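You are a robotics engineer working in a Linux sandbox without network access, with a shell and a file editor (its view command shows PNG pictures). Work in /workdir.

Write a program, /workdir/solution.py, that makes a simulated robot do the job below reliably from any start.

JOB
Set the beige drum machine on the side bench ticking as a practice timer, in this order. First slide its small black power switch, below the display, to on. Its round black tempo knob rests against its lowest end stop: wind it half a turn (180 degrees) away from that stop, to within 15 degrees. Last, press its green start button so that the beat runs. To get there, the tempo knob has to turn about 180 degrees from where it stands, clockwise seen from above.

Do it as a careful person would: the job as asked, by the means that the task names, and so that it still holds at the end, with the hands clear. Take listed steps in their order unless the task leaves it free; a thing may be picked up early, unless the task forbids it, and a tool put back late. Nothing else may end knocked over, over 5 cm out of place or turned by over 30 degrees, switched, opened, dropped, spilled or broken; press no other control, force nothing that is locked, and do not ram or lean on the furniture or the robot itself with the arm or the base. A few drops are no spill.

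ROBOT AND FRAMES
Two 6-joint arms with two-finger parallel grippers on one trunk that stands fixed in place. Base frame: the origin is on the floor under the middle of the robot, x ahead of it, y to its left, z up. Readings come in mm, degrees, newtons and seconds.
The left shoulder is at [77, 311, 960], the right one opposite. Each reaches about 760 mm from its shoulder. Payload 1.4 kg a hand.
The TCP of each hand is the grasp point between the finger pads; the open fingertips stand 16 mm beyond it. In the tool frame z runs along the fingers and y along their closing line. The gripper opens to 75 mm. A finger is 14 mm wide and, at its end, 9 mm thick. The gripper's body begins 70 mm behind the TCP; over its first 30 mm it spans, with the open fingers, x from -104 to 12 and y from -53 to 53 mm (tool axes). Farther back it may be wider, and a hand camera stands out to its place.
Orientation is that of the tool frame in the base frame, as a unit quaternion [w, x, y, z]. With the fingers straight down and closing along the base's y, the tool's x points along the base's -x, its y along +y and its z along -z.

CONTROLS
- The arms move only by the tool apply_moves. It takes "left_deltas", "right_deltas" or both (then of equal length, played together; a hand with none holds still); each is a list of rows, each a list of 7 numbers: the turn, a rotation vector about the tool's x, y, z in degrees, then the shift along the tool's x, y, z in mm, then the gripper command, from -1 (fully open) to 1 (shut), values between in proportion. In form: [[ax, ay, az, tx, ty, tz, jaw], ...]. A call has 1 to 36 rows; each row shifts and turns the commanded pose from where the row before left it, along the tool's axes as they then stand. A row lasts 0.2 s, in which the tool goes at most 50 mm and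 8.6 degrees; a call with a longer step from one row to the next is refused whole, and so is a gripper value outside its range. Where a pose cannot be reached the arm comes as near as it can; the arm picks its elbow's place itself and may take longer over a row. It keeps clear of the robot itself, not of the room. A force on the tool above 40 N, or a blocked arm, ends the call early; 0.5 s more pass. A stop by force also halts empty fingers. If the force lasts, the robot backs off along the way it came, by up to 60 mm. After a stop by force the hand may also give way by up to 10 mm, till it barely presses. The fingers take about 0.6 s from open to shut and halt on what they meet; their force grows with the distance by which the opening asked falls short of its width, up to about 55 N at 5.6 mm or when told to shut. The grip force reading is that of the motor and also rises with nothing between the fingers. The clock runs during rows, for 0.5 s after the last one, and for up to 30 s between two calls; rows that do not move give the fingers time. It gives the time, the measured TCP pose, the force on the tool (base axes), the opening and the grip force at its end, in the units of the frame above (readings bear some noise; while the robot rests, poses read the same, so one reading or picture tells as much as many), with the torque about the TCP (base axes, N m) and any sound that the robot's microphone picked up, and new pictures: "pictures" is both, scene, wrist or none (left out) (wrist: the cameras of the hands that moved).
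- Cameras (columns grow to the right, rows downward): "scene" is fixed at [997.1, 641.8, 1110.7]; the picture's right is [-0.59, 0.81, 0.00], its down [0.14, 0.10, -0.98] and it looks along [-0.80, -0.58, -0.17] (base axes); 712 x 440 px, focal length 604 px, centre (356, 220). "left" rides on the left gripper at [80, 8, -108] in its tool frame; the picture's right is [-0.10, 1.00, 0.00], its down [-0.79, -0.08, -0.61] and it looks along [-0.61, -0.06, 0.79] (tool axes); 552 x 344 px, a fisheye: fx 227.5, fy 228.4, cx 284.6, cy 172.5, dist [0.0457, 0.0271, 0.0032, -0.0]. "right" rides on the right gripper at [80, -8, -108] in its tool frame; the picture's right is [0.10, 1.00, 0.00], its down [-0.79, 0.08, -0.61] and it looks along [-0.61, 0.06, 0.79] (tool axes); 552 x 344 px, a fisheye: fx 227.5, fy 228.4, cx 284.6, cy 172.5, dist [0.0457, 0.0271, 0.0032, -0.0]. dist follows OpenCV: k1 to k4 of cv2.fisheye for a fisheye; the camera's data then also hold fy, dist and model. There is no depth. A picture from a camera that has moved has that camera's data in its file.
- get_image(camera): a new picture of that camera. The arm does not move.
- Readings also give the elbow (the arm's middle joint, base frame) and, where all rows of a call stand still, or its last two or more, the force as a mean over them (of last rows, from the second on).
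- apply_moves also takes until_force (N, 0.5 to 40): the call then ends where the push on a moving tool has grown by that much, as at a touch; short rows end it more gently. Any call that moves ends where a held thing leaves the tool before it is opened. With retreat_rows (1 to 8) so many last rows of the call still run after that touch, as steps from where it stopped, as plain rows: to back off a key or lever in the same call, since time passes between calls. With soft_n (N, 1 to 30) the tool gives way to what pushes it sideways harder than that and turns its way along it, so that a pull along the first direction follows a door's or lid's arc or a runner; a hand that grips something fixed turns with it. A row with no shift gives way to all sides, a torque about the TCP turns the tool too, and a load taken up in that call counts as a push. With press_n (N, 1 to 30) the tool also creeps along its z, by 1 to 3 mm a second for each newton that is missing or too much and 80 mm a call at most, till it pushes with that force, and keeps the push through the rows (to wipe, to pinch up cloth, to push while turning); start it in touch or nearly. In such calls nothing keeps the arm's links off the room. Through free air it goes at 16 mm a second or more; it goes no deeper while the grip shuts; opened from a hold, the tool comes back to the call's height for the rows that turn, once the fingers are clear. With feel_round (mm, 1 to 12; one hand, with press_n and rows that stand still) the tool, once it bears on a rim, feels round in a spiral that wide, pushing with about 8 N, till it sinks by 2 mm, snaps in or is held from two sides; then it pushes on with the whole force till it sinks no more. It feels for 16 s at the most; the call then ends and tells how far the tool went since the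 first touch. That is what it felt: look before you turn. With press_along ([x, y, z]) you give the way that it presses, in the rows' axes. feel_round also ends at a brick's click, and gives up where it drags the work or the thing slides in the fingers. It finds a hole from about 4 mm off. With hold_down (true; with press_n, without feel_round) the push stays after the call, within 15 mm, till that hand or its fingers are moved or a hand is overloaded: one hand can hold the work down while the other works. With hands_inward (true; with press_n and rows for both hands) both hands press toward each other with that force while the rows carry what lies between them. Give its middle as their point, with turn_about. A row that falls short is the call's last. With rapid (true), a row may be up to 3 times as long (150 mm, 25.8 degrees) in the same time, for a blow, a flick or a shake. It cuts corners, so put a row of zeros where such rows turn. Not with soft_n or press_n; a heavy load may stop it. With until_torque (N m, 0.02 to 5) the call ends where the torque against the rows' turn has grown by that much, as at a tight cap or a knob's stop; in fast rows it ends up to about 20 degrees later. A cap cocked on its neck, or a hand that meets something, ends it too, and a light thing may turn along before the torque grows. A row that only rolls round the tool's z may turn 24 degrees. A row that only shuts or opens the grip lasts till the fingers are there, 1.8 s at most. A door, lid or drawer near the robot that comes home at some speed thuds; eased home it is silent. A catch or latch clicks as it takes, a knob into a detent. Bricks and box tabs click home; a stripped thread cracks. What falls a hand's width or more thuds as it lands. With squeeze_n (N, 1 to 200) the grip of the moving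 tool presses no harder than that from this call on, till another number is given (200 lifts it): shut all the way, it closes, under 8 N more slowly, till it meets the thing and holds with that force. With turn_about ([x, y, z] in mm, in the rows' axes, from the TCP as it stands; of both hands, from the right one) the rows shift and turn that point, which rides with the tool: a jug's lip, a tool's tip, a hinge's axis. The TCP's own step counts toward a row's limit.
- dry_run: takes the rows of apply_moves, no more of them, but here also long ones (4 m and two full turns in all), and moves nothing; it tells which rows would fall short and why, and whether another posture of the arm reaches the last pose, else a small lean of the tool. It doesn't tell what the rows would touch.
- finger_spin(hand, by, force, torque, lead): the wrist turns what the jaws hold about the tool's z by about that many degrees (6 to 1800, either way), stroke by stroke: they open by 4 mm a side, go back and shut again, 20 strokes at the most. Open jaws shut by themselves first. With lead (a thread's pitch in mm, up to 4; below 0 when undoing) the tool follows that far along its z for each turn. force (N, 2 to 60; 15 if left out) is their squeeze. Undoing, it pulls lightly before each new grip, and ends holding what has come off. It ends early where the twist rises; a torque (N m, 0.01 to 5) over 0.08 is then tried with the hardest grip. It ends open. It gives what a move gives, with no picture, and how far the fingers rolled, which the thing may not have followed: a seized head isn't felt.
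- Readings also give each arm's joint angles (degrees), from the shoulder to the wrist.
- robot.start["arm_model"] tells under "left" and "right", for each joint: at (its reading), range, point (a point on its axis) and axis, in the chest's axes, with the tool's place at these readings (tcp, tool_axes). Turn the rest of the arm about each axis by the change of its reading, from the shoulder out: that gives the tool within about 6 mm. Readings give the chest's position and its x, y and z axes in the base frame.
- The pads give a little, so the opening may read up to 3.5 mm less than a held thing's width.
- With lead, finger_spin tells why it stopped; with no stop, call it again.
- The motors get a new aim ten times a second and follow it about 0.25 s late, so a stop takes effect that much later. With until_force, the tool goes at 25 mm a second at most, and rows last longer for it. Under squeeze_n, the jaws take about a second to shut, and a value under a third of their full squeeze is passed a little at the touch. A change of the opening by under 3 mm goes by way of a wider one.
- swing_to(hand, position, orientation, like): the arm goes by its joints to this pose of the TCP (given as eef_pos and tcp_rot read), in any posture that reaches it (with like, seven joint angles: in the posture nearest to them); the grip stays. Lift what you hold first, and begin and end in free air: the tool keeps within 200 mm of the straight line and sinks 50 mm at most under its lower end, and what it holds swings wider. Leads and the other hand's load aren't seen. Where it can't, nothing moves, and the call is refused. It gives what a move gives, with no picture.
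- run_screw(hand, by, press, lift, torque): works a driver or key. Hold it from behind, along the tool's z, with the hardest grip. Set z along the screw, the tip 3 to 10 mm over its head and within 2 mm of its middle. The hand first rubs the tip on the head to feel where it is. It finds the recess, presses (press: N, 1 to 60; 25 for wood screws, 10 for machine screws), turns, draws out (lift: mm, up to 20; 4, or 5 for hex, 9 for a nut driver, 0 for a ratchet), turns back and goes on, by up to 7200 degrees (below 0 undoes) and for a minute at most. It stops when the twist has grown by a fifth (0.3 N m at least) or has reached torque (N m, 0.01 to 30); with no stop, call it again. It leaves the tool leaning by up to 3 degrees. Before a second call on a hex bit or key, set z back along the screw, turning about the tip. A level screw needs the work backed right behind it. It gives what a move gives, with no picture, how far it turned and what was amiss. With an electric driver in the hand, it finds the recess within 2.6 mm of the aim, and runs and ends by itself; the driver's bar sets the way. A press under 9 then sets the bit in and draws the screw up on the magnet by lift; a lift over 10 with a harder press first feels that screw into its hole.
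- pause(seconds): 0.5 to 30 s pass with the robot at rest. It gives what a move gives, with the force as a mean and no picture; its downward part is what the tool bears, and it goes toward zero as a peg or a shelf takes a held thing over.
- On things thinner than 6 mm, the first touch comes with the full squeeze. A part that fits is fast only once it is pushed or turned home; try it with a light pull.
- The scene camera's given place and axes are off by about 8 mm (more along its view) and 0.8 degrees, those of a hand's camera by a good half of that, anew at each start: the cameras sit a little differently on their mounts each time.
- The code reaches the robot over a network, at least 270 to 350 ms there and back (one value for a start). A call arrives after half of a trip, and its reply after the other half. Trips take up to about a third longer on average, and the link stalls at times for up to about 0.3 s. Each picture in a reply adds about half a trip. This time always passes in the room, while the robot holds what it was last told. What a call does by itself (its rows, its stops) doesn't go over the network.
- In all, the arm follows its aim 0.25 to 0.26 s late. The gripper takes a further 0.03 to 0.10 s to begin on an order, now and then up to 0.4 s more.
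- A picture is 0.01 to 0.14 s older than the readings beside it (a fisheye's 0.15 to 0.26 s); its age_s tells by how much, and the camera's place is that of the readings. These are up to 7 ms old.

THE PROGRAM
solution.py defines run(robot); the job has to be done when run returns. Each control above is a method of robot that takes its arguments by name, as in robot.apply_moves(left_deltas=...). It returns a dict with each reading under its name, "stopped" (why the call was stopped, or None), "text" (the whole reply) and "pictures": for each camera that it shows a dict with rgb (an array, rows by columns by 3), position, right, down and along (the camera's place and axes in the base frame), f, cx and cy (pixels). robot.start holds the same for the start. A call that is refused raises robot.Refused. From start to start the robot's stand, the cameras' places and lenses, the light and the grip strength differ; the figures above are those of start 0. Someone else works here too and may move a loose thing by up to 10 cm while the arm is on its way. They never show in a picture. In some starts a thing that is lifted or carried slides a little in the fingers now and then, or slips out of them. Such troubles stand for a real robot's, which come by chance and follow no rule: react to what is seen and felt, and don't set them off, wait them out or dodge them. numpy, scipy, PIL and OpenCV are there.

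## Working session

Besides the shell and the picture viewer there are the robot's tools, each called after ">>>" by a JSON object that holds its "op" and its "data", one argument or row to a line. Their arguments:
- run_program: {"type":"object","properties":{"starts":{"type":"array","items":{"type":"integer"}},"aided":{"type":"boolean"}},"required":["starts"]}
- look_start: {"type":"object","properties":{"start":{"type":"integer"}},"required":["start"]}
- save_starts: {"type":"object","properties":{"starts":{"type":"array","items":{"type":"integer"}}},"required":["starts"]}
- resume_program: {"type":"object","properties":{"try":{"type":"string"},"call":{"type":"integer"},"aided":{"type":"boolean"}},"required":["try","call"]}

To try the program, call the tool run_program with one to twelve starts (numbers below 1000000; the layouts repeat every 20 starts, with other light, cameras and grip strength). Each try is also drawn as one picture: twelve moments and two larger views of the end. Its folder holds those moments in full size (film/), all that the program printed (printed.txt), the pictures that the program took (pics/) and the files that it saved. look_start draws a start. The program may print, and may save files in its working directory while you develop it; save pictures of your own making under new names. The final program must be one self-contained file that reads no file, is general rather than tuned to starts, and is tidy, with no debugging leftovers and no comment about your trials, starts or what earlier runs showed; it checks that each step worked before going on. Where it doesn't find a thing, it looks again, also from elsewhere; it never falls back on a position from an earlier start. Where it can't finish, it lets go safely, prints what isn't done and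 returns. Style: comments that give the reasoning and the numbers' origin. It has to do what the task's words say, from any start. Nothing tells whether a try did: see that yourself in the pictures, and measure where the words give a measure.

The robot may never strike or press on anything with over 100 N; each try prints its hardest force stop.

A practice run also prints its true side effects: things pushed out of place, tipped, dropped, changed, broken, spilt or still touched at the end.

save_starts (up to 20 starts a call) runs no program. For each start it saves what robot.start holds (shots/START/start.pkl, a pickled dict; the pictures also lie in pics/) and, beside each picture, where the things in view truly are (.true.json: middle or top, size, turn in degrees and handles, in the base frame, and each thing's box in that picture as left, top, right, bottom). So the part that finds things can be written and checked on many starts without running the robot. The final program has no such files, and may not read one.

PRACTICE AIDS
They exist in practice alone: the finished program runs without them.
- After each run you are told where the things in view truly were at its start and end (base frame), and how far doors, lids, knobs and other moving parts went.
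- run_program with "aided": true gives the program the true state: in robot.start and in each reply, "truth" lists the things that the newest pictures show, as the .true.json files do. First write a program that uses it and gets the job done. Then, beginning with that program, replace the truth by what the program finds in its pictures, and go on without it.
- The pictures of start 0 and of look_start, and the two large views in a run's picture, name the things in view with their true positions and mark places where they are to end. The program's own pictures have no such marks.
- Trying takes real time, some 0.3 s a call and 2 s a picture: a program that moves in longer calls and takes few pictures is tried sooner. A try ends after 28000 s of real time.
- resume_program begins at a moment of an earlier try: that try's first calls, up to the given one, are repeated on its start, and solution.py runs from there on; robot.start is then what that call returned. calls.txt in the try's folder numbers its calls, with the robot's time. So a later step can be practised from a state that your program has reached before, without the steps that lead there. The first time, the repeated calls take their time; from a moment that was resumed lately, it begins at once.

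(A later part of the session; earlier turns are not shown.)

View /workdir/pics/all_scene.png

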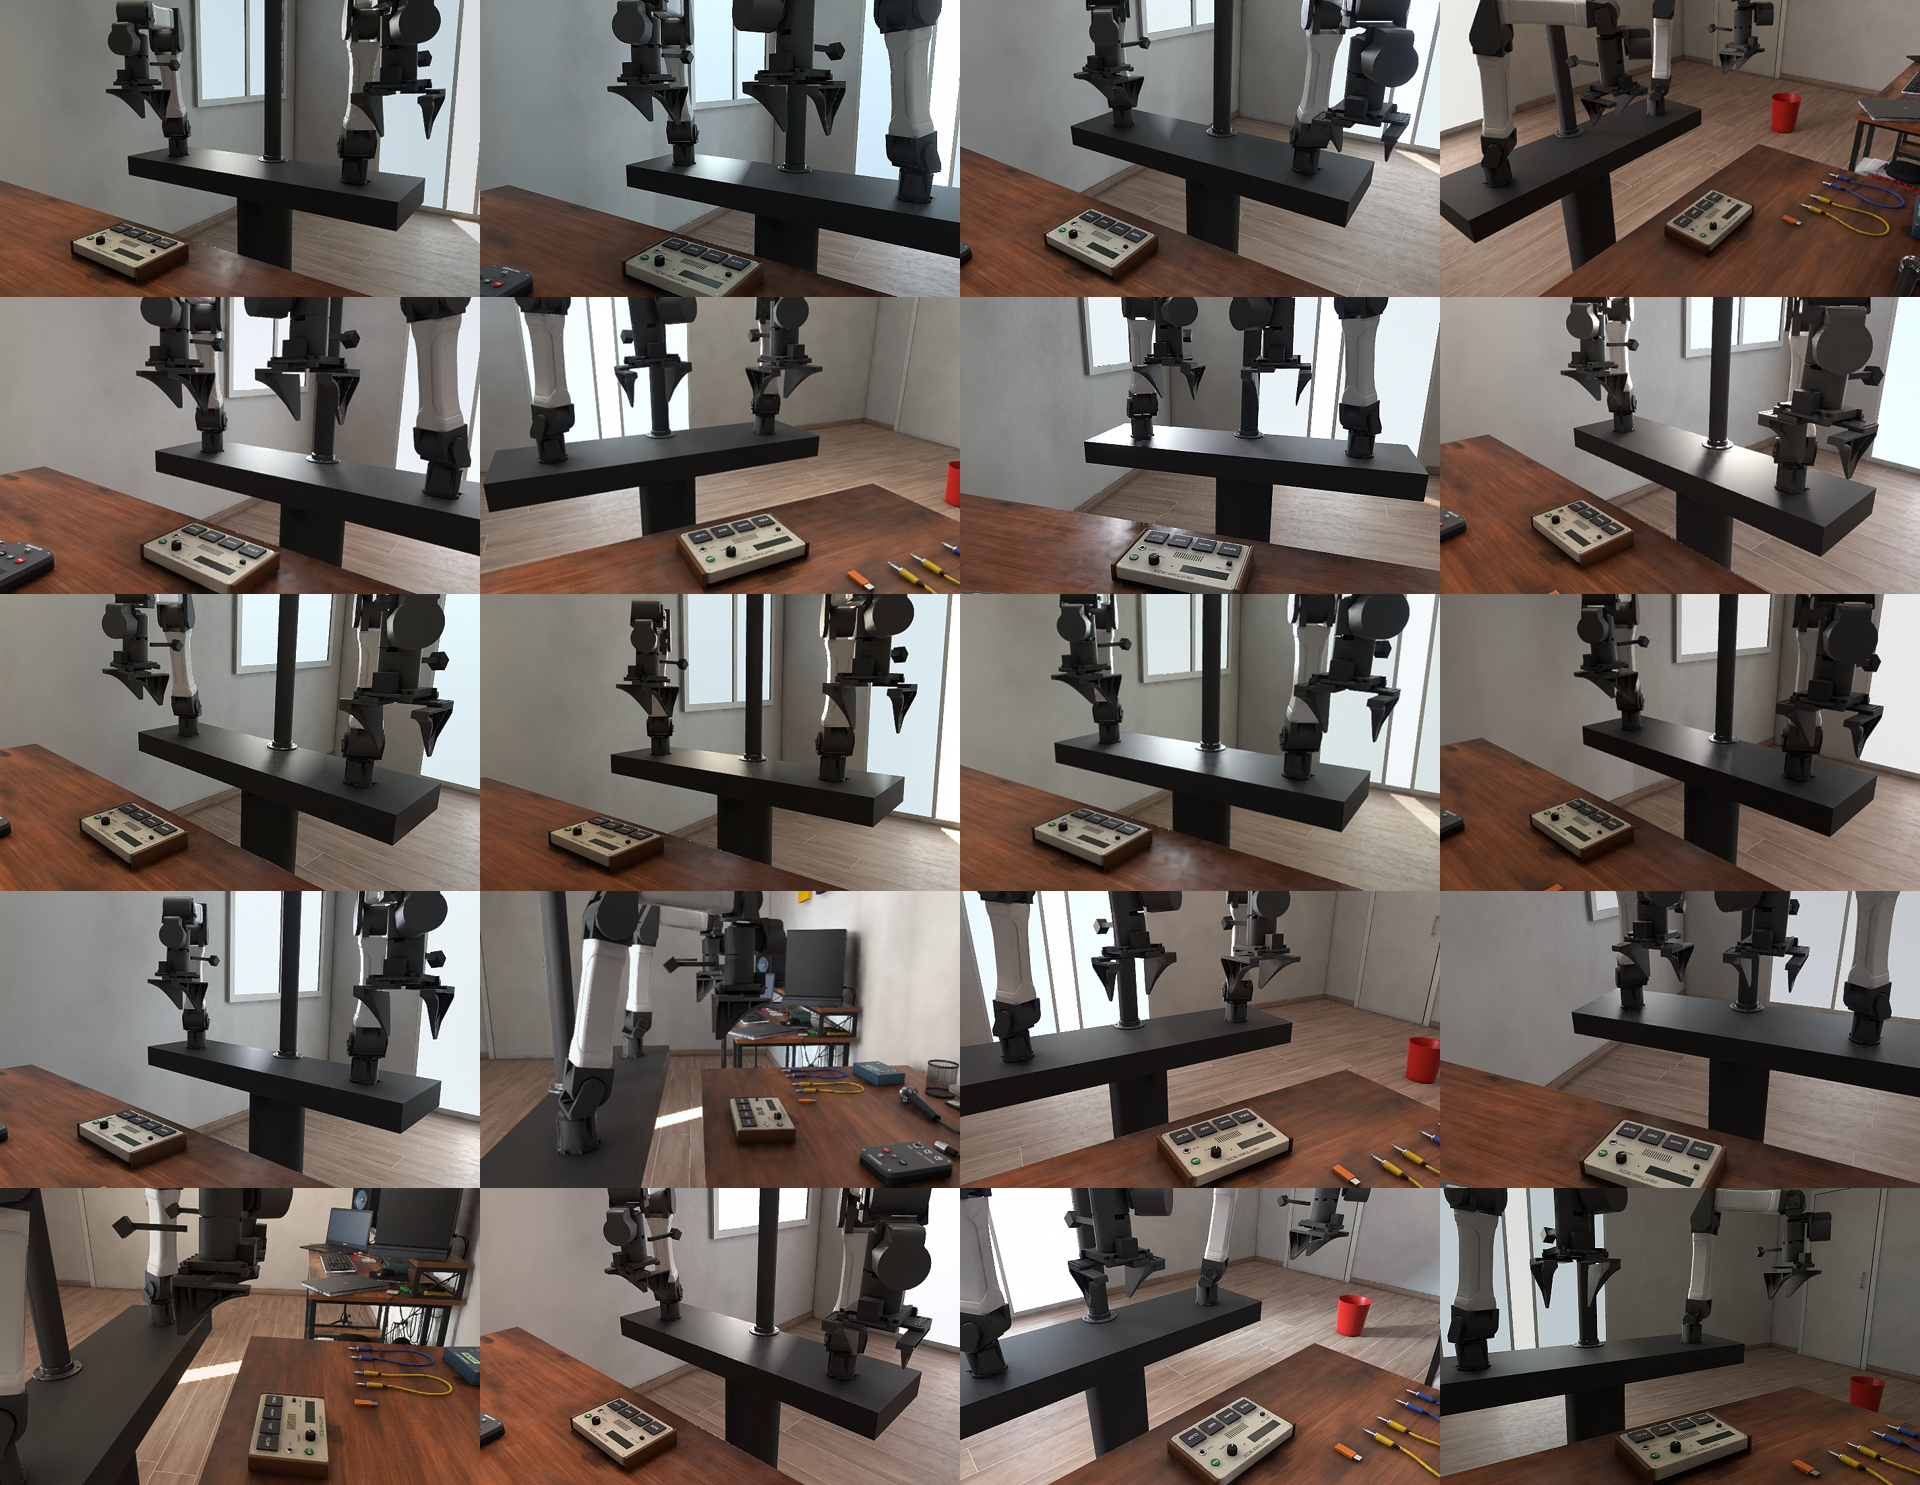

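View /workdir/pics/all_right.png

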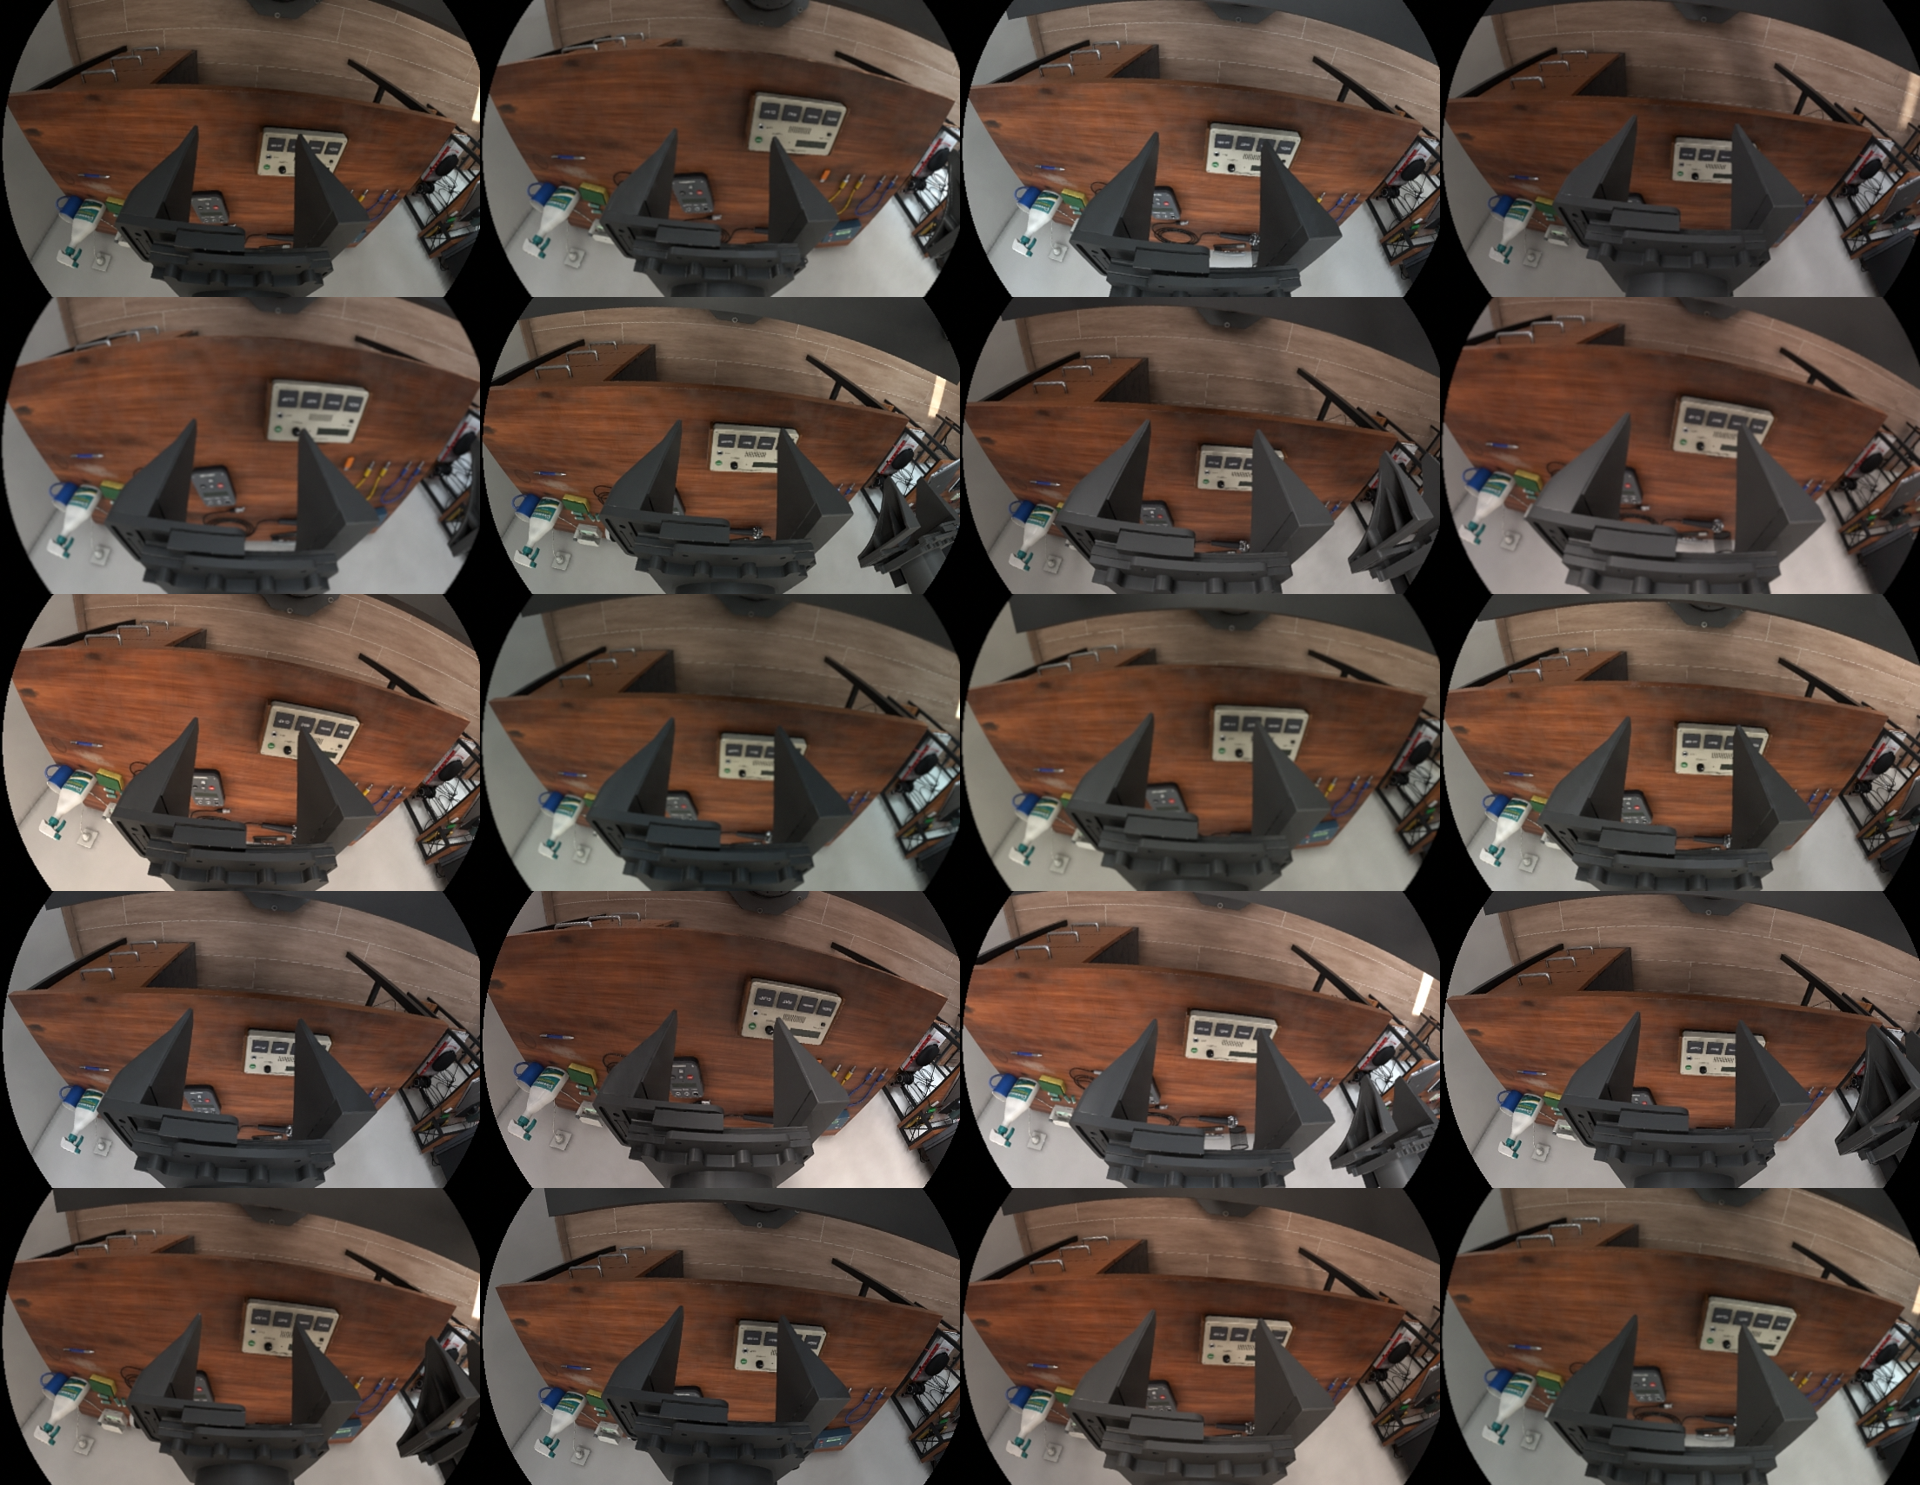

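```bash
cd /workdir; python3 -c "
import pickle, numpy as np
from scipy.spatial.transform import Rotation as Ro
np.set_printoptions(precision=3,suppress=True,linewidth=200)
for i in range(20):
    s=pickle.load(open(f'shots/{i}/start.pkl','rb'))
    for h in ['right','left']:
        q=s[h+'_tcp_rot']; R=Ro.from_quat([*q[1:],q[0]]).as_matrix(); p=np.array(s[h+'_eef_pos']); c=s['pictures'][h]
        print(i,h,R.T@(c['position']-p),R.T@c['along'],c['f'],c['fy'],c['cx'],c['cy'],c['dist'],c['rgb'].shape)
"
cat > solution.py <<'E'
import numpy as np, pickle
from scipy.spatial.transform import Rotation as Ro
np.set_printoptions(precision=2,suppress=True,linewidth=200)
LOG=[]
def pose(r,h):
    q=r[h+'_tcp_rot']; return Ro.from_quat([*q[1:],q[0]]).as_matrix(), np.array(r[h+'_eef_pos'])
DOWN=np.diag([-1.,1,-1])
def run(robot):
    r=robot.start; LOG.append(r)
    h='right'
    Rc,pc=pose(r,h)
    M=np.array([t for t in r['truth'] if t['name']=='drum machine'][0]['centre']) if isinstance(r['truth'],list) else None
    print(type(r['truth']), M)
    def go(p,R,jaw,pics='wrist',hold=2):
        nonlocal Rc,pc,r
        rv=Ro.from_matrix(Rc.T@R).as_rotvec()
        n=int(max(1,np.ceil(np.linalg.norm(p-pc)/25),np.ceil(np.degrees(np.linalg.norm(rv))/7)))
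        rows=[];Ri=Rc
        for i in range(n):
            rows.append([*np.degrees(rv/n),*(Ri.T@(p-pc)/n),jaw]); Ri=Ri@Ro.from_rotvec(rv/n).as_matrix()
        rows+=[[0]*6+[jaw]]*hold
        r=robot.apply_moves(**{h+'_deltas':[[float(x) for x in w] for w in rows]},pictures=pics)
        Rc,pc=R,np.array(p,float)
        Rm,pm=pose(r,h)
        print('cmd',pc,'meas',pm,'err',pm-pc,'roterr',np.degrees(Ro.from_matrix(Rm@Rc.T).as_rotvec()),r[h+'_wrist_force'],r['stopped'])
        LOG.append(r)
    Ry=lambda a:Ro.from_euler('y',a,degrees=True).as_matrix()
    Rz=lambda a:Ro.from_euler('z',a,degrees=True).as_matrix()
    go(M+[0,-40,200],DOWN,-1,'both')
    print(r['text'])
    go(M+[30,-20,120],DOWN,-1)
    go(M+[60,0,70],DOWN,-1)
    go(M+[60,0,70],DOWN,1,hold=5)
    go(M+[-40,0,70],Ry(30)@DOWN,-1)
    go(M+[-50,50,60],Ry(30)@DOWN,-1)
    go(M+[-50,-50,60],Ry(30)@DOWN,-1)
    go(M+[36,-42,60],DOWN,0)
    go(M+[36,-42,60],Rz(80)@DOWN,0)
    go(M+[36,-42,60],Rz(-80)@DOWN,0)
    go(M+[4,78,60],DOWN,0,'both')
    go(M+[4,78,60],DOWN,1,'both',hold=5)
    pickle.dump(LOG,open('log.pkl','wb'))
E
```

```text
0 right [  80.      -7.394 -107.506] [-0.611  0.06   0.789] 227.5 228.4 284.6 172.5 [ 0.046  0.027  0.003 -0.   ] (344, 552, 3)
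0 left [  80.171    6.742 -108.199] [-0.609 -0.058  0.791] 227.5 228.4 284.6 172.5 [ 0.046  0.027  0.003 -0.   ] (344, 552, 3)
1 right [  80.187   -7.593 -107.568] [-0.61  0.06  0.79] 227.5 228.4 284.6 172.5 [ 0.046  0.027  0.003 -0.   ] (344, 552, 3)
1 left [  79.227    6.773 -108.603] [-0.61 -0.06  0.79] 227.5 228.4 284.6 172.5 [ 0.046  0.027  0.003 -0.   ] (344, 552, 3)
2 right [  79.073   -8.241 -107.576] [-0.608  0.059  0.792] 227.5 228.4 284.6 172.5 [ 0.046  0.027  0.003 -0.   ] (344, 552, 3)
2 left [  80.169    8.736 -108.191] [-0.608 -0.061  0.791] 227.5 228.4 284.6 172.5 [ 0.046  0.027  0.003 -0.   ] (344, 552, 3)
3 right [  81.196   -7.998 -106.257] [-0.609  0.06   0.791] 227.5 228.4 284.6 172.5 [ 0.046  0.027  0.003 -0.   ] (344, 552, 3)
3 left [  79.301    8.558 -108.148] [-0.61  -0.058  0.79 ] 227.5 228.4 284.6 172.5 [ 0.046  0.027  0.003 -0.   ] (344, 552, 3)
4 right [  80.051   -8.42  -107.512] [-0.609  0.059  0.791] 227.5 228.4 284.6 172.5 [ 0.046  0.027  0.003 -0.   ] (344, 552, 3)
4 left [  78.634    8.02  -108.269] [-0.609 -0.059  0.791] 227.5 228.4 284.6 172.5 [ 0.046  0.027  0.003 -0.   ] (344, 552, 3)
5 right [  79.633   -8.182 -107.596] [-0.609  0.059  0.791] 227.5 228.4 284.6 172.5 [ 0.046  0.027  0.003 -0.   ] (344, 552, 3)
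5 left [  79.484    8.821 -108.053] [-0.609 -0.059  0.791] 227.5 228.4 284.6 172.5 [ 0.046  0.027  0.003 -0.   ] (344, 552, 3)
6 right [  80.436   -8.318 -107.571] [-0.609  0.06   0.791] 227.5 228.4 284.6 172.5 [ 0.046  0.027  0.003 -0.   ] (344, 552, 3)
6 left [  78.651    7.626 -108.348] [-0.609 -0.059  0.791] 227.5 228.4 284.6 172.5 [ 0.046  0.027  0.003 -0.   ] (344, 552, 3)
7 right [  79.13    -7.958 -107.424] [-0.609  0.061  0.791] 227.5 228.4 284.6 172.5 [ 0.046  0.027  0.003 -0.   ] (344, 552, 3)
7 left [  80.532    9.074 -108.672] [-0.608 -0.059  0.792] 227.5 228.4 284.6 172.5 [ 0.046  0.027  0.003 -0.   ] (344, 552, 3)
8 right [  79.402   -7.997 -107.409] [-0.611  0.058  0.79 ] 227.5 228.4 284.6 172.5 [ 0.046  0.027  0.003 -0.   ] (344, 552, 3)
8 left [  80.101    8.342 -108.063] [-0.611 -0.059  0.79 ] 227.5 228.4 284.6 172.5 [ 0.046  0.027  0.003 -0.   ] (344, 552, 3)
9 right [  79.302   -7.982 -107.718] [-0.609  0.057  0.791] 227.5 228.4 284.6 172.5 [ 0.046  0.027  0.003 -0.   ] (344, 552, 3)
9 left [  79.903    8.839 -108.37 ] [-0.609 -0.063  0.791] 227.5 228.4 284.6 172.5 [ 0.046  0.027  0.003 -0.   ] (344, 552, 3)
10 right [  79.887   -8.31  -107.655] [-0.608  0.058  0.792] 227.5 228.4 284.6 172.5 [ 0.046  0.027  0.003 -0.   ] (344, 552, 3)
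10 left [  78.819    8.141 -108.21 ] [-0.609 -0.061  0.791] 227.5 228.4 284.6 172.5 [ 0.046  0.027  0.003 -0.   ] (344, 552, 3)
11 right [  80.032   -7.319 -107.663] [-0.611  0.059  0.79 ] 227.5 228.4 284.6 172.5 [ 0.046  0.027  0.003 -0.   ] (344, 552, 3)
11 left [  80.104    6.859 -108.166] [-0.612 -0.062  0.789] 227.5 228.4 284.6 172.5 [ 0.046  0.027  0.003 -0.   ] (344, 552, 3)
12 right [  79.171   -7.997 -107.921] [-0.608  0.06   0.791] 227.5 228.4 284.6 172.5 [ 0.046  0.027  0.003 -0.   ] (344, 552, 3)
12 left [  80.336    8.942 -108.204] [-0.608 -0.061  0.791] 227.5 228.4 284.6 172.5 [ 0.046  0.027  0.003 -0.   ] (344, 552, 3)
13 right [  80.317   -7.878 -107.667] [-0.611  0.057  0.789] 227.5 228.4 284.6 172.5 [ 0.046  0.027  0.003 -0.   ] (344, 552, 3)
13 left [  79.104    7.059 -108.266] [-0.611 -0.062  0.789] 227.5 228.4 284.6 172.5 [ 0.046  0.027  0.003 -0.   ] (344, 552, 3)
14 right [  80.131   -8.092 -107.491] [-0.61   0.061  0.79 ] 227.5 228.4 284.6 172.5 [ 0.046  0.027  0.003 -0.   ] (344, 552, 3)
14 left [  79.101    8.275 -108.429] [-0.609 -0.059  0.791] 227.5 228.4 284.6 172.5 [ 0.046  0.027  0.003 -0.   ] (344, 552, 3)
15 right [  79.472   -8.64  -107.779] [-0.608  0.062  0.791] 227.5 228.4 284.6 172.5 [ 0.046  0.027  0.003 -0.   ] (344, 552, 3)
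15 left [  78.668    8.558 -108.357] [-0.609 -0.058  0.791] 227.5 228.4 284.6 172.5 [ 0.046  0.027  0.003 -0.   ] (344, 552, 3)
16 right [  77.888   -8.076 -105.943] [-0.608  0.058  0.792] 227.5 228.4 284.6 172.5 [ 0.046  0.027  0.003 -0.   ] (344, 552, 3)
16 left [  79.357    8.878 -108.113] [-0.608 -0.06   0.792] 227.5 228.4 284.6 172.5 [ 0.046  0.027  0.003 -0.   ] (344, 552, 3)
17 right [  79.268   -8.755 -107.525] [-0.607  0.062  0.792] 227.5 228.4 284.6 172.5 [ 0.046  0.027  0.003 -0.   ] (344, 552, 3)
17 left [  79.2      8.765 -108.133] [-0.608 -0.058  0.792] 227.5 228.4 284.6 172.5 [ 0.046  0.027  0.003 -0.   ] (344, 552, 3)
18 right [  80.072   -8.554 -107.665] [-0.608  0.059  0.792] 227.5 228.4 284.6 172.5 [ 0.046  0.027  0.003 -0.   ] (344, 552, 3)
18 left [  78.417    7.703 -108.459] [-0.609 -0.061  0.791] 227.5 228.4 284.6 172.5 [ 0.046  0.027  0.003 -0.   ] (344, 552, 3)
19 right [  80.546   -7.493 -107.526] [-0.61   0.058  0.79 ] 227.5 228.4 284.6 172.5 [ 0.046  0.027  0.003 -0.   ] (344, 552, 3)
19 left [  79.177    6.399 -108.243] [-0.609 -0.06   0.791] 227.5 228.4 284.6 172.5 [ 0.046  0.027  0.003 -0.   ] (344, 552, 3)
```

>>> {"op": "run_program", "data": {
  "starts": [0],
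  "aided": true
}}

```text
start 0: the program ran to its end; ended at 34 s after 12 calls; force stops 0; side effects: none; picture: runs/002_start0/film.png
truly, at the start (base frame, mm): drum machine power switch middle [514.0, 78.0, 788.0], slid to 0.0 (shut 0.0, open 11.0); tempo knob middle [546.0, -42.0, 792.0], turned to 0.0 degrees (shut 0.0, open 270.0); start button middle [544.0, -80.0, 786.0], slid to -0.0 (shut 0.0, open 2.0); clap pad middle [474.0, -69.0, 787.0], slid to -0.0 (shut 0.0, open 2.0); hat pad middle [474.0, -23.0, 787.0], slid to -0.0 (shut 0.0, open 2.0); snare pad middle [474.0, 23.0, 787.0], slid to -0.0 (shut 0.0, open 2.0); drum machine middle [510.0, 0.0, 770.0], turned -90.0 degrees; kick pad middle [474.0, 69.0, 787.0], slid to -0.0 (shut 0.0, open 2.0)
truly, at the end (base frame, mm): drum machine power switch middle [514.0, 78.0, 788.0], slid to 0.0 (shut 0.0, open 11.0); tempo knob middle [546.0, -42.0, 792.0], turned to 0.0 degrees (shut 0.0, open 270.0); start button middle [544.0, -80.0, 786.0], slid to -0.0 (shut 0.0, open 2.0); hat pad middle [474.0, -23.0, 787.0], slid to -0.0 (shut 0.0, open 2.0); snare pad middle [474.0, 23.0, 787.0], slid to -0.0 (shut 0.0, open 2.0); clap pad middle [474.0, -69.0, 787.0], slid to -0.0 (shut 0.0, open 2.0); kick pad middle [474.0, 69.0, 787.0], slid to -0.0 (shut 0.0, open 2.0); drum machine middle [510.0, 0.0, 770.0], turned -90.0 degrees; orange usb stick middle [662.0, 140.0, 757.0], turned -90.0 degrees; yellow jack plug middle [697.0, 220.0, 759.0], turned -129.0 degrees
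truly, parts that move: drum machine power switch slides from 0 (shut) to 11 (open) mm: 0 at the start, 0 to 0 on the way, 0 at the end; tempo knob turns from 0 (shut) to 270 (open) degrees: 0 at the start, 0 to 0 on the way, 0 at the end; start button slides from 0 (shut) to 2 (open) mm: -0 at the start, -0 to -0 on the way, -0 at the end; clap pad slides from 0 (shut) to 2 (open) mm: -0 at the start, -0 to -0 on the way, -0 at the end; hat pad slides from 0 (shut) to 2 (open) mm: -0 at the start, -0 to -0 on the way, -0 at the end; snare pad slides from 0 (shut) to 2 (open) mm: -0 at the start, -0 to -0 on the way, -0 at the end; kick pad slides from 0 (shut) to 2 (open) mm: -0 at the start, -0 to -0 on the way, -0 at the end; play button slides from 0 (shut) to 2 (open) mm: -0 at the start, -0 to -0 on the way, -0 at the end
<class 'list'> [510.   0. 770.]
cmd [510. -40. 970.] meas [ 352.3 -117.7 1011. ] err [-157.7  -77.7   41. ] roterr [ 0.23 -0.92  0.11] [-3.8, -1.8, -1.5] None
time_s: 1.3
left_eef_pos: [262.4, 460.4, 1022.0]
left_tcp_rot: [0.001, -0.001, 1.0, 0.005]
left_wrist_force: [-0.8, 0.3, 1.0]
left_moment: [0.03, 0.02, 0.03]
left_gripper_width: 75.1
left_grip_force: 0.0
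left_joint angles: [-32.8, 5.1, 0.0, 89.7, 84.8, 90.5, -32.7]
left_elbow: [97.7, 320.7, 1222.7]
right_eef_pos: [352.3, -117.7, 1011.0]
right_tcp_rot: [0.008, -0.001, 1.0, 0.002]
right_wrist_force: [-3.8, -1.8, -1.5]
right_moment: [0.0, -0.06, -0.07]
right_gripper_width: 74.9
right_grip_force: 0.0
right_joint angles: [28.6, 25.1, 0.0, 66.5, 87.5, 90.3, 28.4]
right_elbow: [176.7, -238.5, 1197.1]
right hand out of reach, approached as far as the arm can: row 3 (row 3: joint 4 at its end (1 is at the shoulder); short by 13.0 mm and 0.0 degrees)
right joints allow a turn about the tool's z of: [90.0, -150.0]
chest position: [0.1, -0.1, 959.9]
chest axes: [[1.0, 0.0, 0.0], [0.0, 1.0, 0.0], [0.0, 0.0, 1.0]]
cmd [540. -20. 890.] meas [383.9 -98.9 934.9] err [-156.1  -78.9   44.9] roterr [ 0.34 -1.15  0.23] [-1.5, -0.9, 0.5] None
cmd [570.   0. 840.] meas [412.8 -80.  882.6] err [-157.2  -80.    42.6] roterr [ 0.   -0.46  0.23] [-5.1, -3.8, -0.2] None
cmd [570.   0. 840.] meas [412.8 -79.9 882.7] err [-157.2  -79.9   42.7] roterr [ 0.   -0.46  0.23] [-3.5, -2.5, 0.0] None
cmd [470.   0. 840.] meas [316.6 -78.1 881.4] err [-153.4  -78.1   41.4] roterr [ 0.33 -1.76 -0.09] [-1.2, 0.0, 1.7] None
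cmd [460.  50. 830.] meas [303.4 -29.7 869.7] err [-156.6  -79.7   39.7] roterr [ 0.28 -1.18  0.16] [-4.9, -2.9, 0.1] None
cmd [460. -50. 830.] meas [ 303.4 -126.8  865. ] err [-156.6  -76.8   35. ] roterr [-0.31  0.27 -0.27] [4.0, 2.5, -0.3] None
cmd [546. -42. 830.] meas [ 390.3 -120.1  866.2] err [-155.7  -78.1   36.2] roterr [0.   0.11 0.11] [2.7, 1.4, -0.6] None
cmd [546. -42. 830.] meas [ 391.  -120.8  865.8] err [-155.   -78.8   35.8] roterr [-0.16  0.01 -0.23] [3.8, 2.6, -0.2] None
cmd [546. -42. 830.] meas [ 389.6 -120.3  865.6] err [-156.4  -78.3   35.6] roterr [-0.25  0.06  0.39] [1.7, 1.0, -0.9] None
cmd [514.  78. 830.] meas [359.   -0.8 872. ] err [-155.   -78.8   42. ] roterr [ 0.46 -0.8  -0.11] [-4.7, -4.1, -0.3] None
cmd [514.  78. 830.] meas [358.9  -0.9 872. ] err [-155.1  -78.9   42. ] roterr [ 0.34 -0.8   0.  ] [-3.2, -2.5, -0.4] None
```

```bash
cd /workdir; ls -R runs/002_start0 | head -80; cat runs/002_start0/calls.txt | cut -c1-300
```

```text
runs/002_start0:
calls.txt
film
film.png
log.pkl
pics
printed.txt
solution.py

runs/002_start0/film:
00_0s.png
01_1s.png
02_1s.png
03_9s.png
04_15s.png
05_22s.png
06_22s.png
07_28s.png
08_31s.png
09_34s.png
10_34s.png
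11_34s.png

runs/002_start0/pics:
000_left.json
000_left.png
000_right.json
000_right.png
000_scene.json
000_scene.png
001_right.json
001_right.png
001_scene.json
001_scene.png
002_right.json
002_right.png
003_right.json
003_right.png
004_right.json
004_right.png
006_right.json
006_right.png
007_right.json
007_right.png
008_right.json
008_right.png
010_right.json
010_right.png
011_right.json
011_right.png
013_right.json
013_right.png
015_right.json
015_right.png
015_scene.json
015_scene.png
016_right.json
016_right.png
016_scene.json
016_scene.png
1 1.3 s apply_moves
2 3.7 s apply_moves
3 5.8 s apply_moves
4 8.4 s apply_moves
5 10.8 s apply_moves
6 12.8 s apply_moves
7 15.1 s apply_moves
8 17.5 s apply_moves
9 21.3 s apply_moves
10 27.3 s apply_moves
11 31.2 s apply_moves
12 33.8 s apply_moves
```

View /workdir/runs/002_start0/film.png

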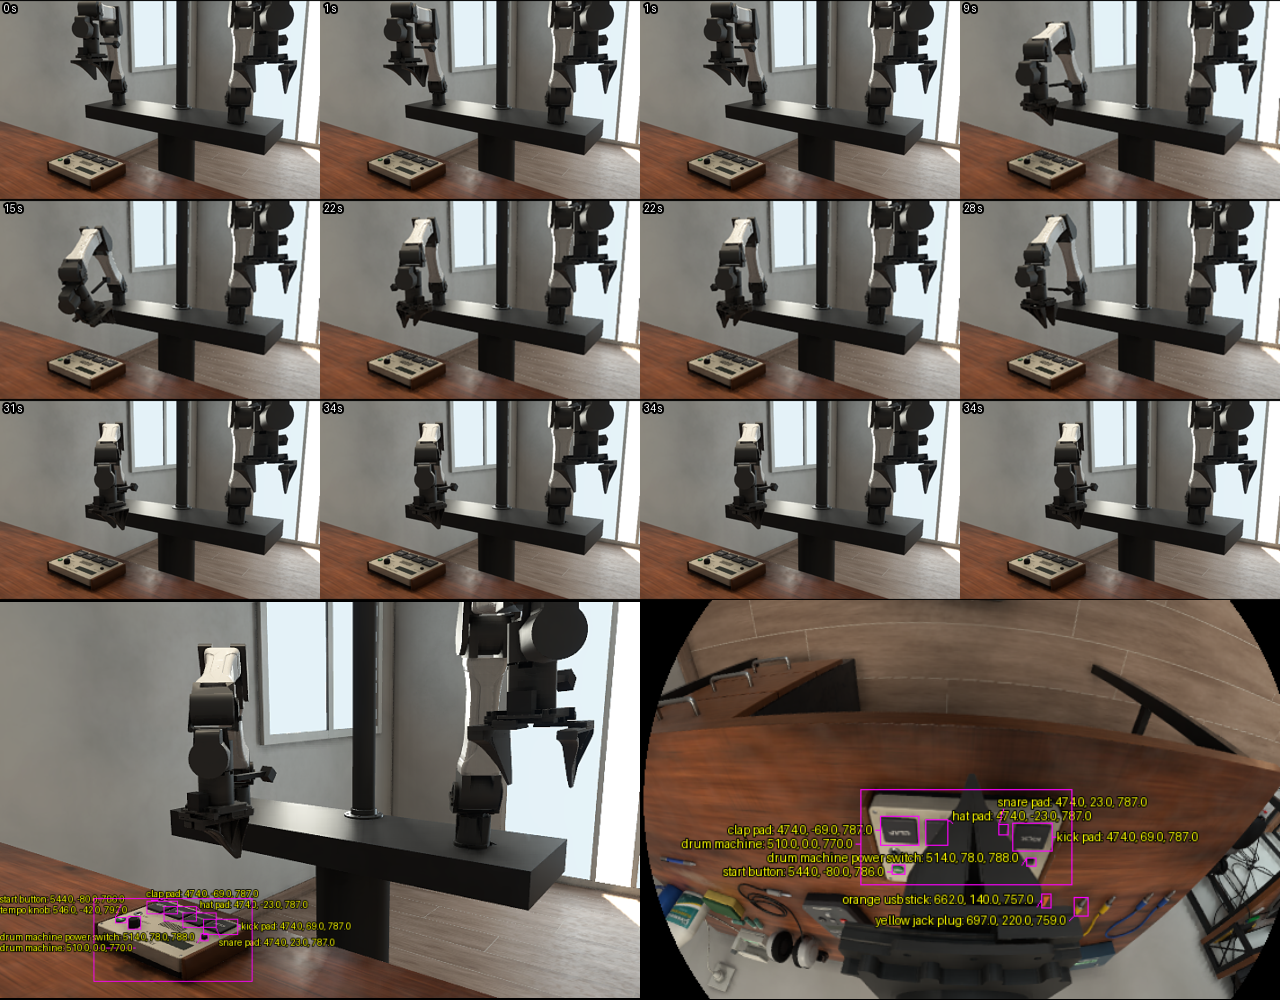

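```bash
cd /workdir; mkdir -p dev; cat > dev/kin.py <<'E'
import numpy as np
from scipy.spatial.transform import Rotation as Ro
from scipy.optimize import least_squares
class Arm:
    def __init__(s,start,h):
        m=start['arm_model'][h]; s.idx=[i for i,a in enumerate(m['axis']) if np.any(a)]
        s.at=np.array(m['at'])[s.idx]; s.rng=np.array(m['range'])[s.idx]; s.pt=np.array(m['point'])[s.idx]; s.ax=np.array(m['axis'])[s.idx]
        s.ax/=np.linalg.norm(s.ax,axis=1)[:,None]
        s.tcp=np.array(m['tcp']); s.R=Ro.from_matrix(np.array(m['tool_axes']).T).as_matrix()
        s.c=np.array(start['chest position']); s.C=np.array(start['chest axes']).T
    def fk(s,q):
        R,p=s.R,s.tcp
        for i in range(5,-1,-1):
            T=Ro.from_rotvec(s.ax[i]*np.radians(q[i]-s.at[i])).as_matrix()
            R=T@R; p=T@(p-s.pt[i])+s.pt[i]
        return s.C@R,s.C@p+s.c
    def ik(s,R,p,q0=None):
        def f(q):
            Rq,pq=s.fk(q); return np.r_[pq-p,200*Ro.from_matrix(Rq@R.T).as_rotvec()]
        r=least_squares(f,np.clip(s.at if q0 is None else q0,s.rng[:,0]+.01,s.rng[:,1]-.01),bounds=s.rng.T)
        return r.x,np.linalg.norm(r.fun)
E
python3 -c "
import sys; sys.path.insert(0,'dev')
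from kin import *
import pickle
np.set_printoptions(precision=1,suppress=True,linewidth=200)
L=pickle.load(open('runs/002_start0/log.pkl','rb'))
A=Arm(L[0],'right')
for r in L:
    q=np.array(r['right_joint angles'])[A.idx]; R,p=A.fk(q); print(q,p-r['right_eef_pos'])
D=np.diag([-1.,1,-1])
for z in [790,830,880,930,970]:
  for x,y in [(314,78),(414,78),(514,78),(614,78),(514,178),(590,150),(346,-42),(446,-42),(546,-42),(646,-42),(546,58)]:
    q,e=A.ik(D,np.array([x,y,z])); print(x,y,z,q,round(e,1))
print(L[0].keys()); print(L[-1].keys())
"
```

```text
[28.8 12.4 80.4 86.9 90.2 28.6] [ 0.4 -0.1  0.2]
[28.6 25.1 66.5 87.5 90.3 28.4] [-0.1 -0.3  0.1]
[28.8 32.7 72.4 73.8 90.2 28.6] [0.  0.2 0.2]
[29.1 43.4 66.8 69.4 90.2 28.9] [ 0.  -0.1  0.2]
[29.1 43.4 66.8 69.4 90.2 28.9] [ 0.  -0.2  0.1]
[30.5 49.2 67.8 87.6 75.7 27.4] [ 0.5 -0.2  0.2]
[36.7 54.3 61.3 88.  73.1 33. ] [0.3 0.1 0. ]
[25.3 44.6 81.5 81.8 77.6 22.6] [ 0.1 -0.5  0.3]
[25.7 35.5 84.1 60.5 90.  25.6] [ 0.2  0.1 -0.4]
[ 33.4  33.4  87.6  59.2  90.2 -46.4] [ 0.1  0.1 -0.3]
[ 22.1  24.7 100.8  54.6  90.2 101.7] [ 0.2 -0.1  0.3]
[41.1 43.6 69.  66.6 90.2 41.3] [ 0.1 -0.7 -0.5]
[41.1 43.6 69.  66.6 90.2 41.2] [ 0.2 -0.7 -0.5]
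314 78 790 [51.8 56.6 64.4 59.  90.  51.8] 0.0
414 78 790 [43.5 82.2 13.8 81.7 90.  43.8] 11.1
514 78 790 [37.1 82.5 13.8 70.6 90.  38.6] 59.4
614 78 790 [32.2 83.8 13.7 58.1 90.3 34.6] 111.3
514 178 790 [43.8 83.6 13.7 60.6 90.2 46.6] 100.3
590 150 790 [38.1 84.3 13.8 54.7 90.4 41.1] 125.2
346 -42 790 [38.  42.7 90.4 46.9 90.  38. ] 0.0
446 -42 790 [31.  62.6 52.8 64.5 90.  31. ] 0.0
546 -42 790 [25.9 82.2 13.8 75.9 90.  26.6] 37.0
646 -42 790 [22.2 83.1 13.7 62.3 90.1 23.7] 94.5
546 58 790 [34.  82.7 13.8 68.5 90.  35.5] 68.5
314 78 830 [51.8 53.9 60.3 65.9 90.  51.8] 0.0
414 78 830 [43.5 77.7 13.8 85.1 89.9 43.9] 15.6
514 78 830 [37.1 78.5 13.8 73.8 89.9 38.7] 63.6
614 78 830 [32.2 80.  13.7 61.  90.1 34.7] 114.9
514 178 830 [43.7 79.8 13.8 63.6 90.1 46.7] 104.0
590 150 830 [38.  80.6 13.8 57.5 90.3 41.3] 128.6
346 -42 830 [38.  38.8 87.2 54.  90.  38. ] 0.0
446 -42 830 [31.  60.6 47.6 71.8 90.  31. ] 0.0
546 -42 830 [25.9 77.9 13.8 79.3 89.9 26.6] 41.4
646 -42 830 [22.2 79.2 13.8 65.3 90.  23.8] 98.4
546 58 830 [33.9 78.6 13.8 71.6 89.9 35.6] 72.6
314 78 880 [51.8 52.4 51.6 76.  90.  51.8] 0.0
414 78 880 [43.4 71.6 15.2 88.  89.8 44.1] 24.1
514 78 880 [37.  73.4 13.7 77.2 89.7 38.9] 71.3
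614 78 880 [32.2 75.3 13.8 64.1 89.9 34.9] 121.7
514 178 880 [43.7 75.1 13.8 66.8 89.8 46.9] 110.9
590 150 880 [38.  76.  13.8 60.6 90.1 41.5] 135.1
346 -42 880 [38.  35.3 81.  63.6 90.  38. ] 0.0
446 -42 880 [31.  61.2 35.  83.8 90.  31. ] 0.0
546 -42 880 [25.9 72.7 13.8 82.8 89.8 26.8] 49.6
646 -42 880 [22.2 74.4 13.8 68.5 89.9 23.9] 105.6
546 58 880 [33.9 73.6 13.8 75.  89.8 35.8] 80.2
314 78 930 [51.8 53.5 38.1 88.  90.  51.8] 1.6
414 78 930 [43.4 63.8 20.2 88.  89.6 44.3] 36.2
514 78 930 [37.  68.4 13.8 80.  89.5 39.1] 81.8
614 78 930 [32.1 70.7 13.8 66.6 89.7 35.2] 131.0
514 178 930 [43.6 70.4 13.8 69.4 89.6 47.2] 120.3
590 150 930 [37.9 71.6 13.8 63.  89.8 41.8] 143.9
346 -42 930 [38.  33.8 72.  74.2 90.  38. ] 0.0
446 -42 930 [30.9 56.6 32.8 88.  89.9 31.1] 11.4
546 -42 930 [25.8 67.5 13.7 85.7 89.7 27. ] 60.7
646 -42 930 [22.1 69.7 13.8 71.  89.7 24.1] 115.3
546 58 930 [33.8 68.8 13.8 77.7 89.6 36. ] 90.5
314 78 970 [51.6 47.7 40.5 88.  89.7 52. ] 16.2
414 78 970 [43.3 58.2 23.  88.  89.4 44.6] 48.3
514 78 970 [36.9 64.6 13.8 81.6 89.3 39.4] 92.0
614 78 970 [32.  67.2 13.8 68.2 89.6 35.4] 140.1
514 178 970 [43.5 66.9 13.7 70.9 89.4 47.5] 129.5
590 150 970 [37.8 68.2 13.8 64.5 89.6 42.1] 152.7
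346 -42 970 [38.  34.3 62.1 83.6 90.  38. ] 0.0
446 -42 970 [30.9 50.8 35.4 88.  89.7 31.3] 25.4
546 -42 970 [25.8 63.4 13.7 87.4 89.5 27.1] 71.6
646 -42 970 [22.1 66.1 13.7 72.6 89.6 24.2] 124.9
546 58 970 [33.8 65.  13.7 79.3 89.4 36.3] 100.5
dict_keys(['stopped', 'text', 'time_s', 'left_eef_pos', 'left_tcp_rot', 'left_wrist_force', 'left_moment', 'left_gripper_width', 'left_grip_force', 'left_joint angles', 'left_elbow', 'right_eef_pos', 'right_tcp_rot', 'right_wrist_force', 'right_moment', 'right_gripper_width', 'right_grip_force', 'right_joint angles', 'right_elbow', 'chest position', 'chest axes', 'truth', 'pictures', 'arm_model'])
dict_keys(['stopped', 'text', 'time_s', 'left_eef_pos', 'left_tcp_rot', 'left_wrist_force', 'left_mean force', 'left_moment', 'left_gripper_width', 'left_grip_force', 'left_joint angles', 'left_elbow', 'right_eef_pos', 'right_tcp_rot', 'right_wrist_force', 'right_mean force', 'right_moment', 'right_gripper_width', 'right_grip_force', 'right_joint angles', 'right_elbow', "right joints allow a turn about the tool's z of", 'chest position', 'chest axes', 'truth', 'pictures'])
```

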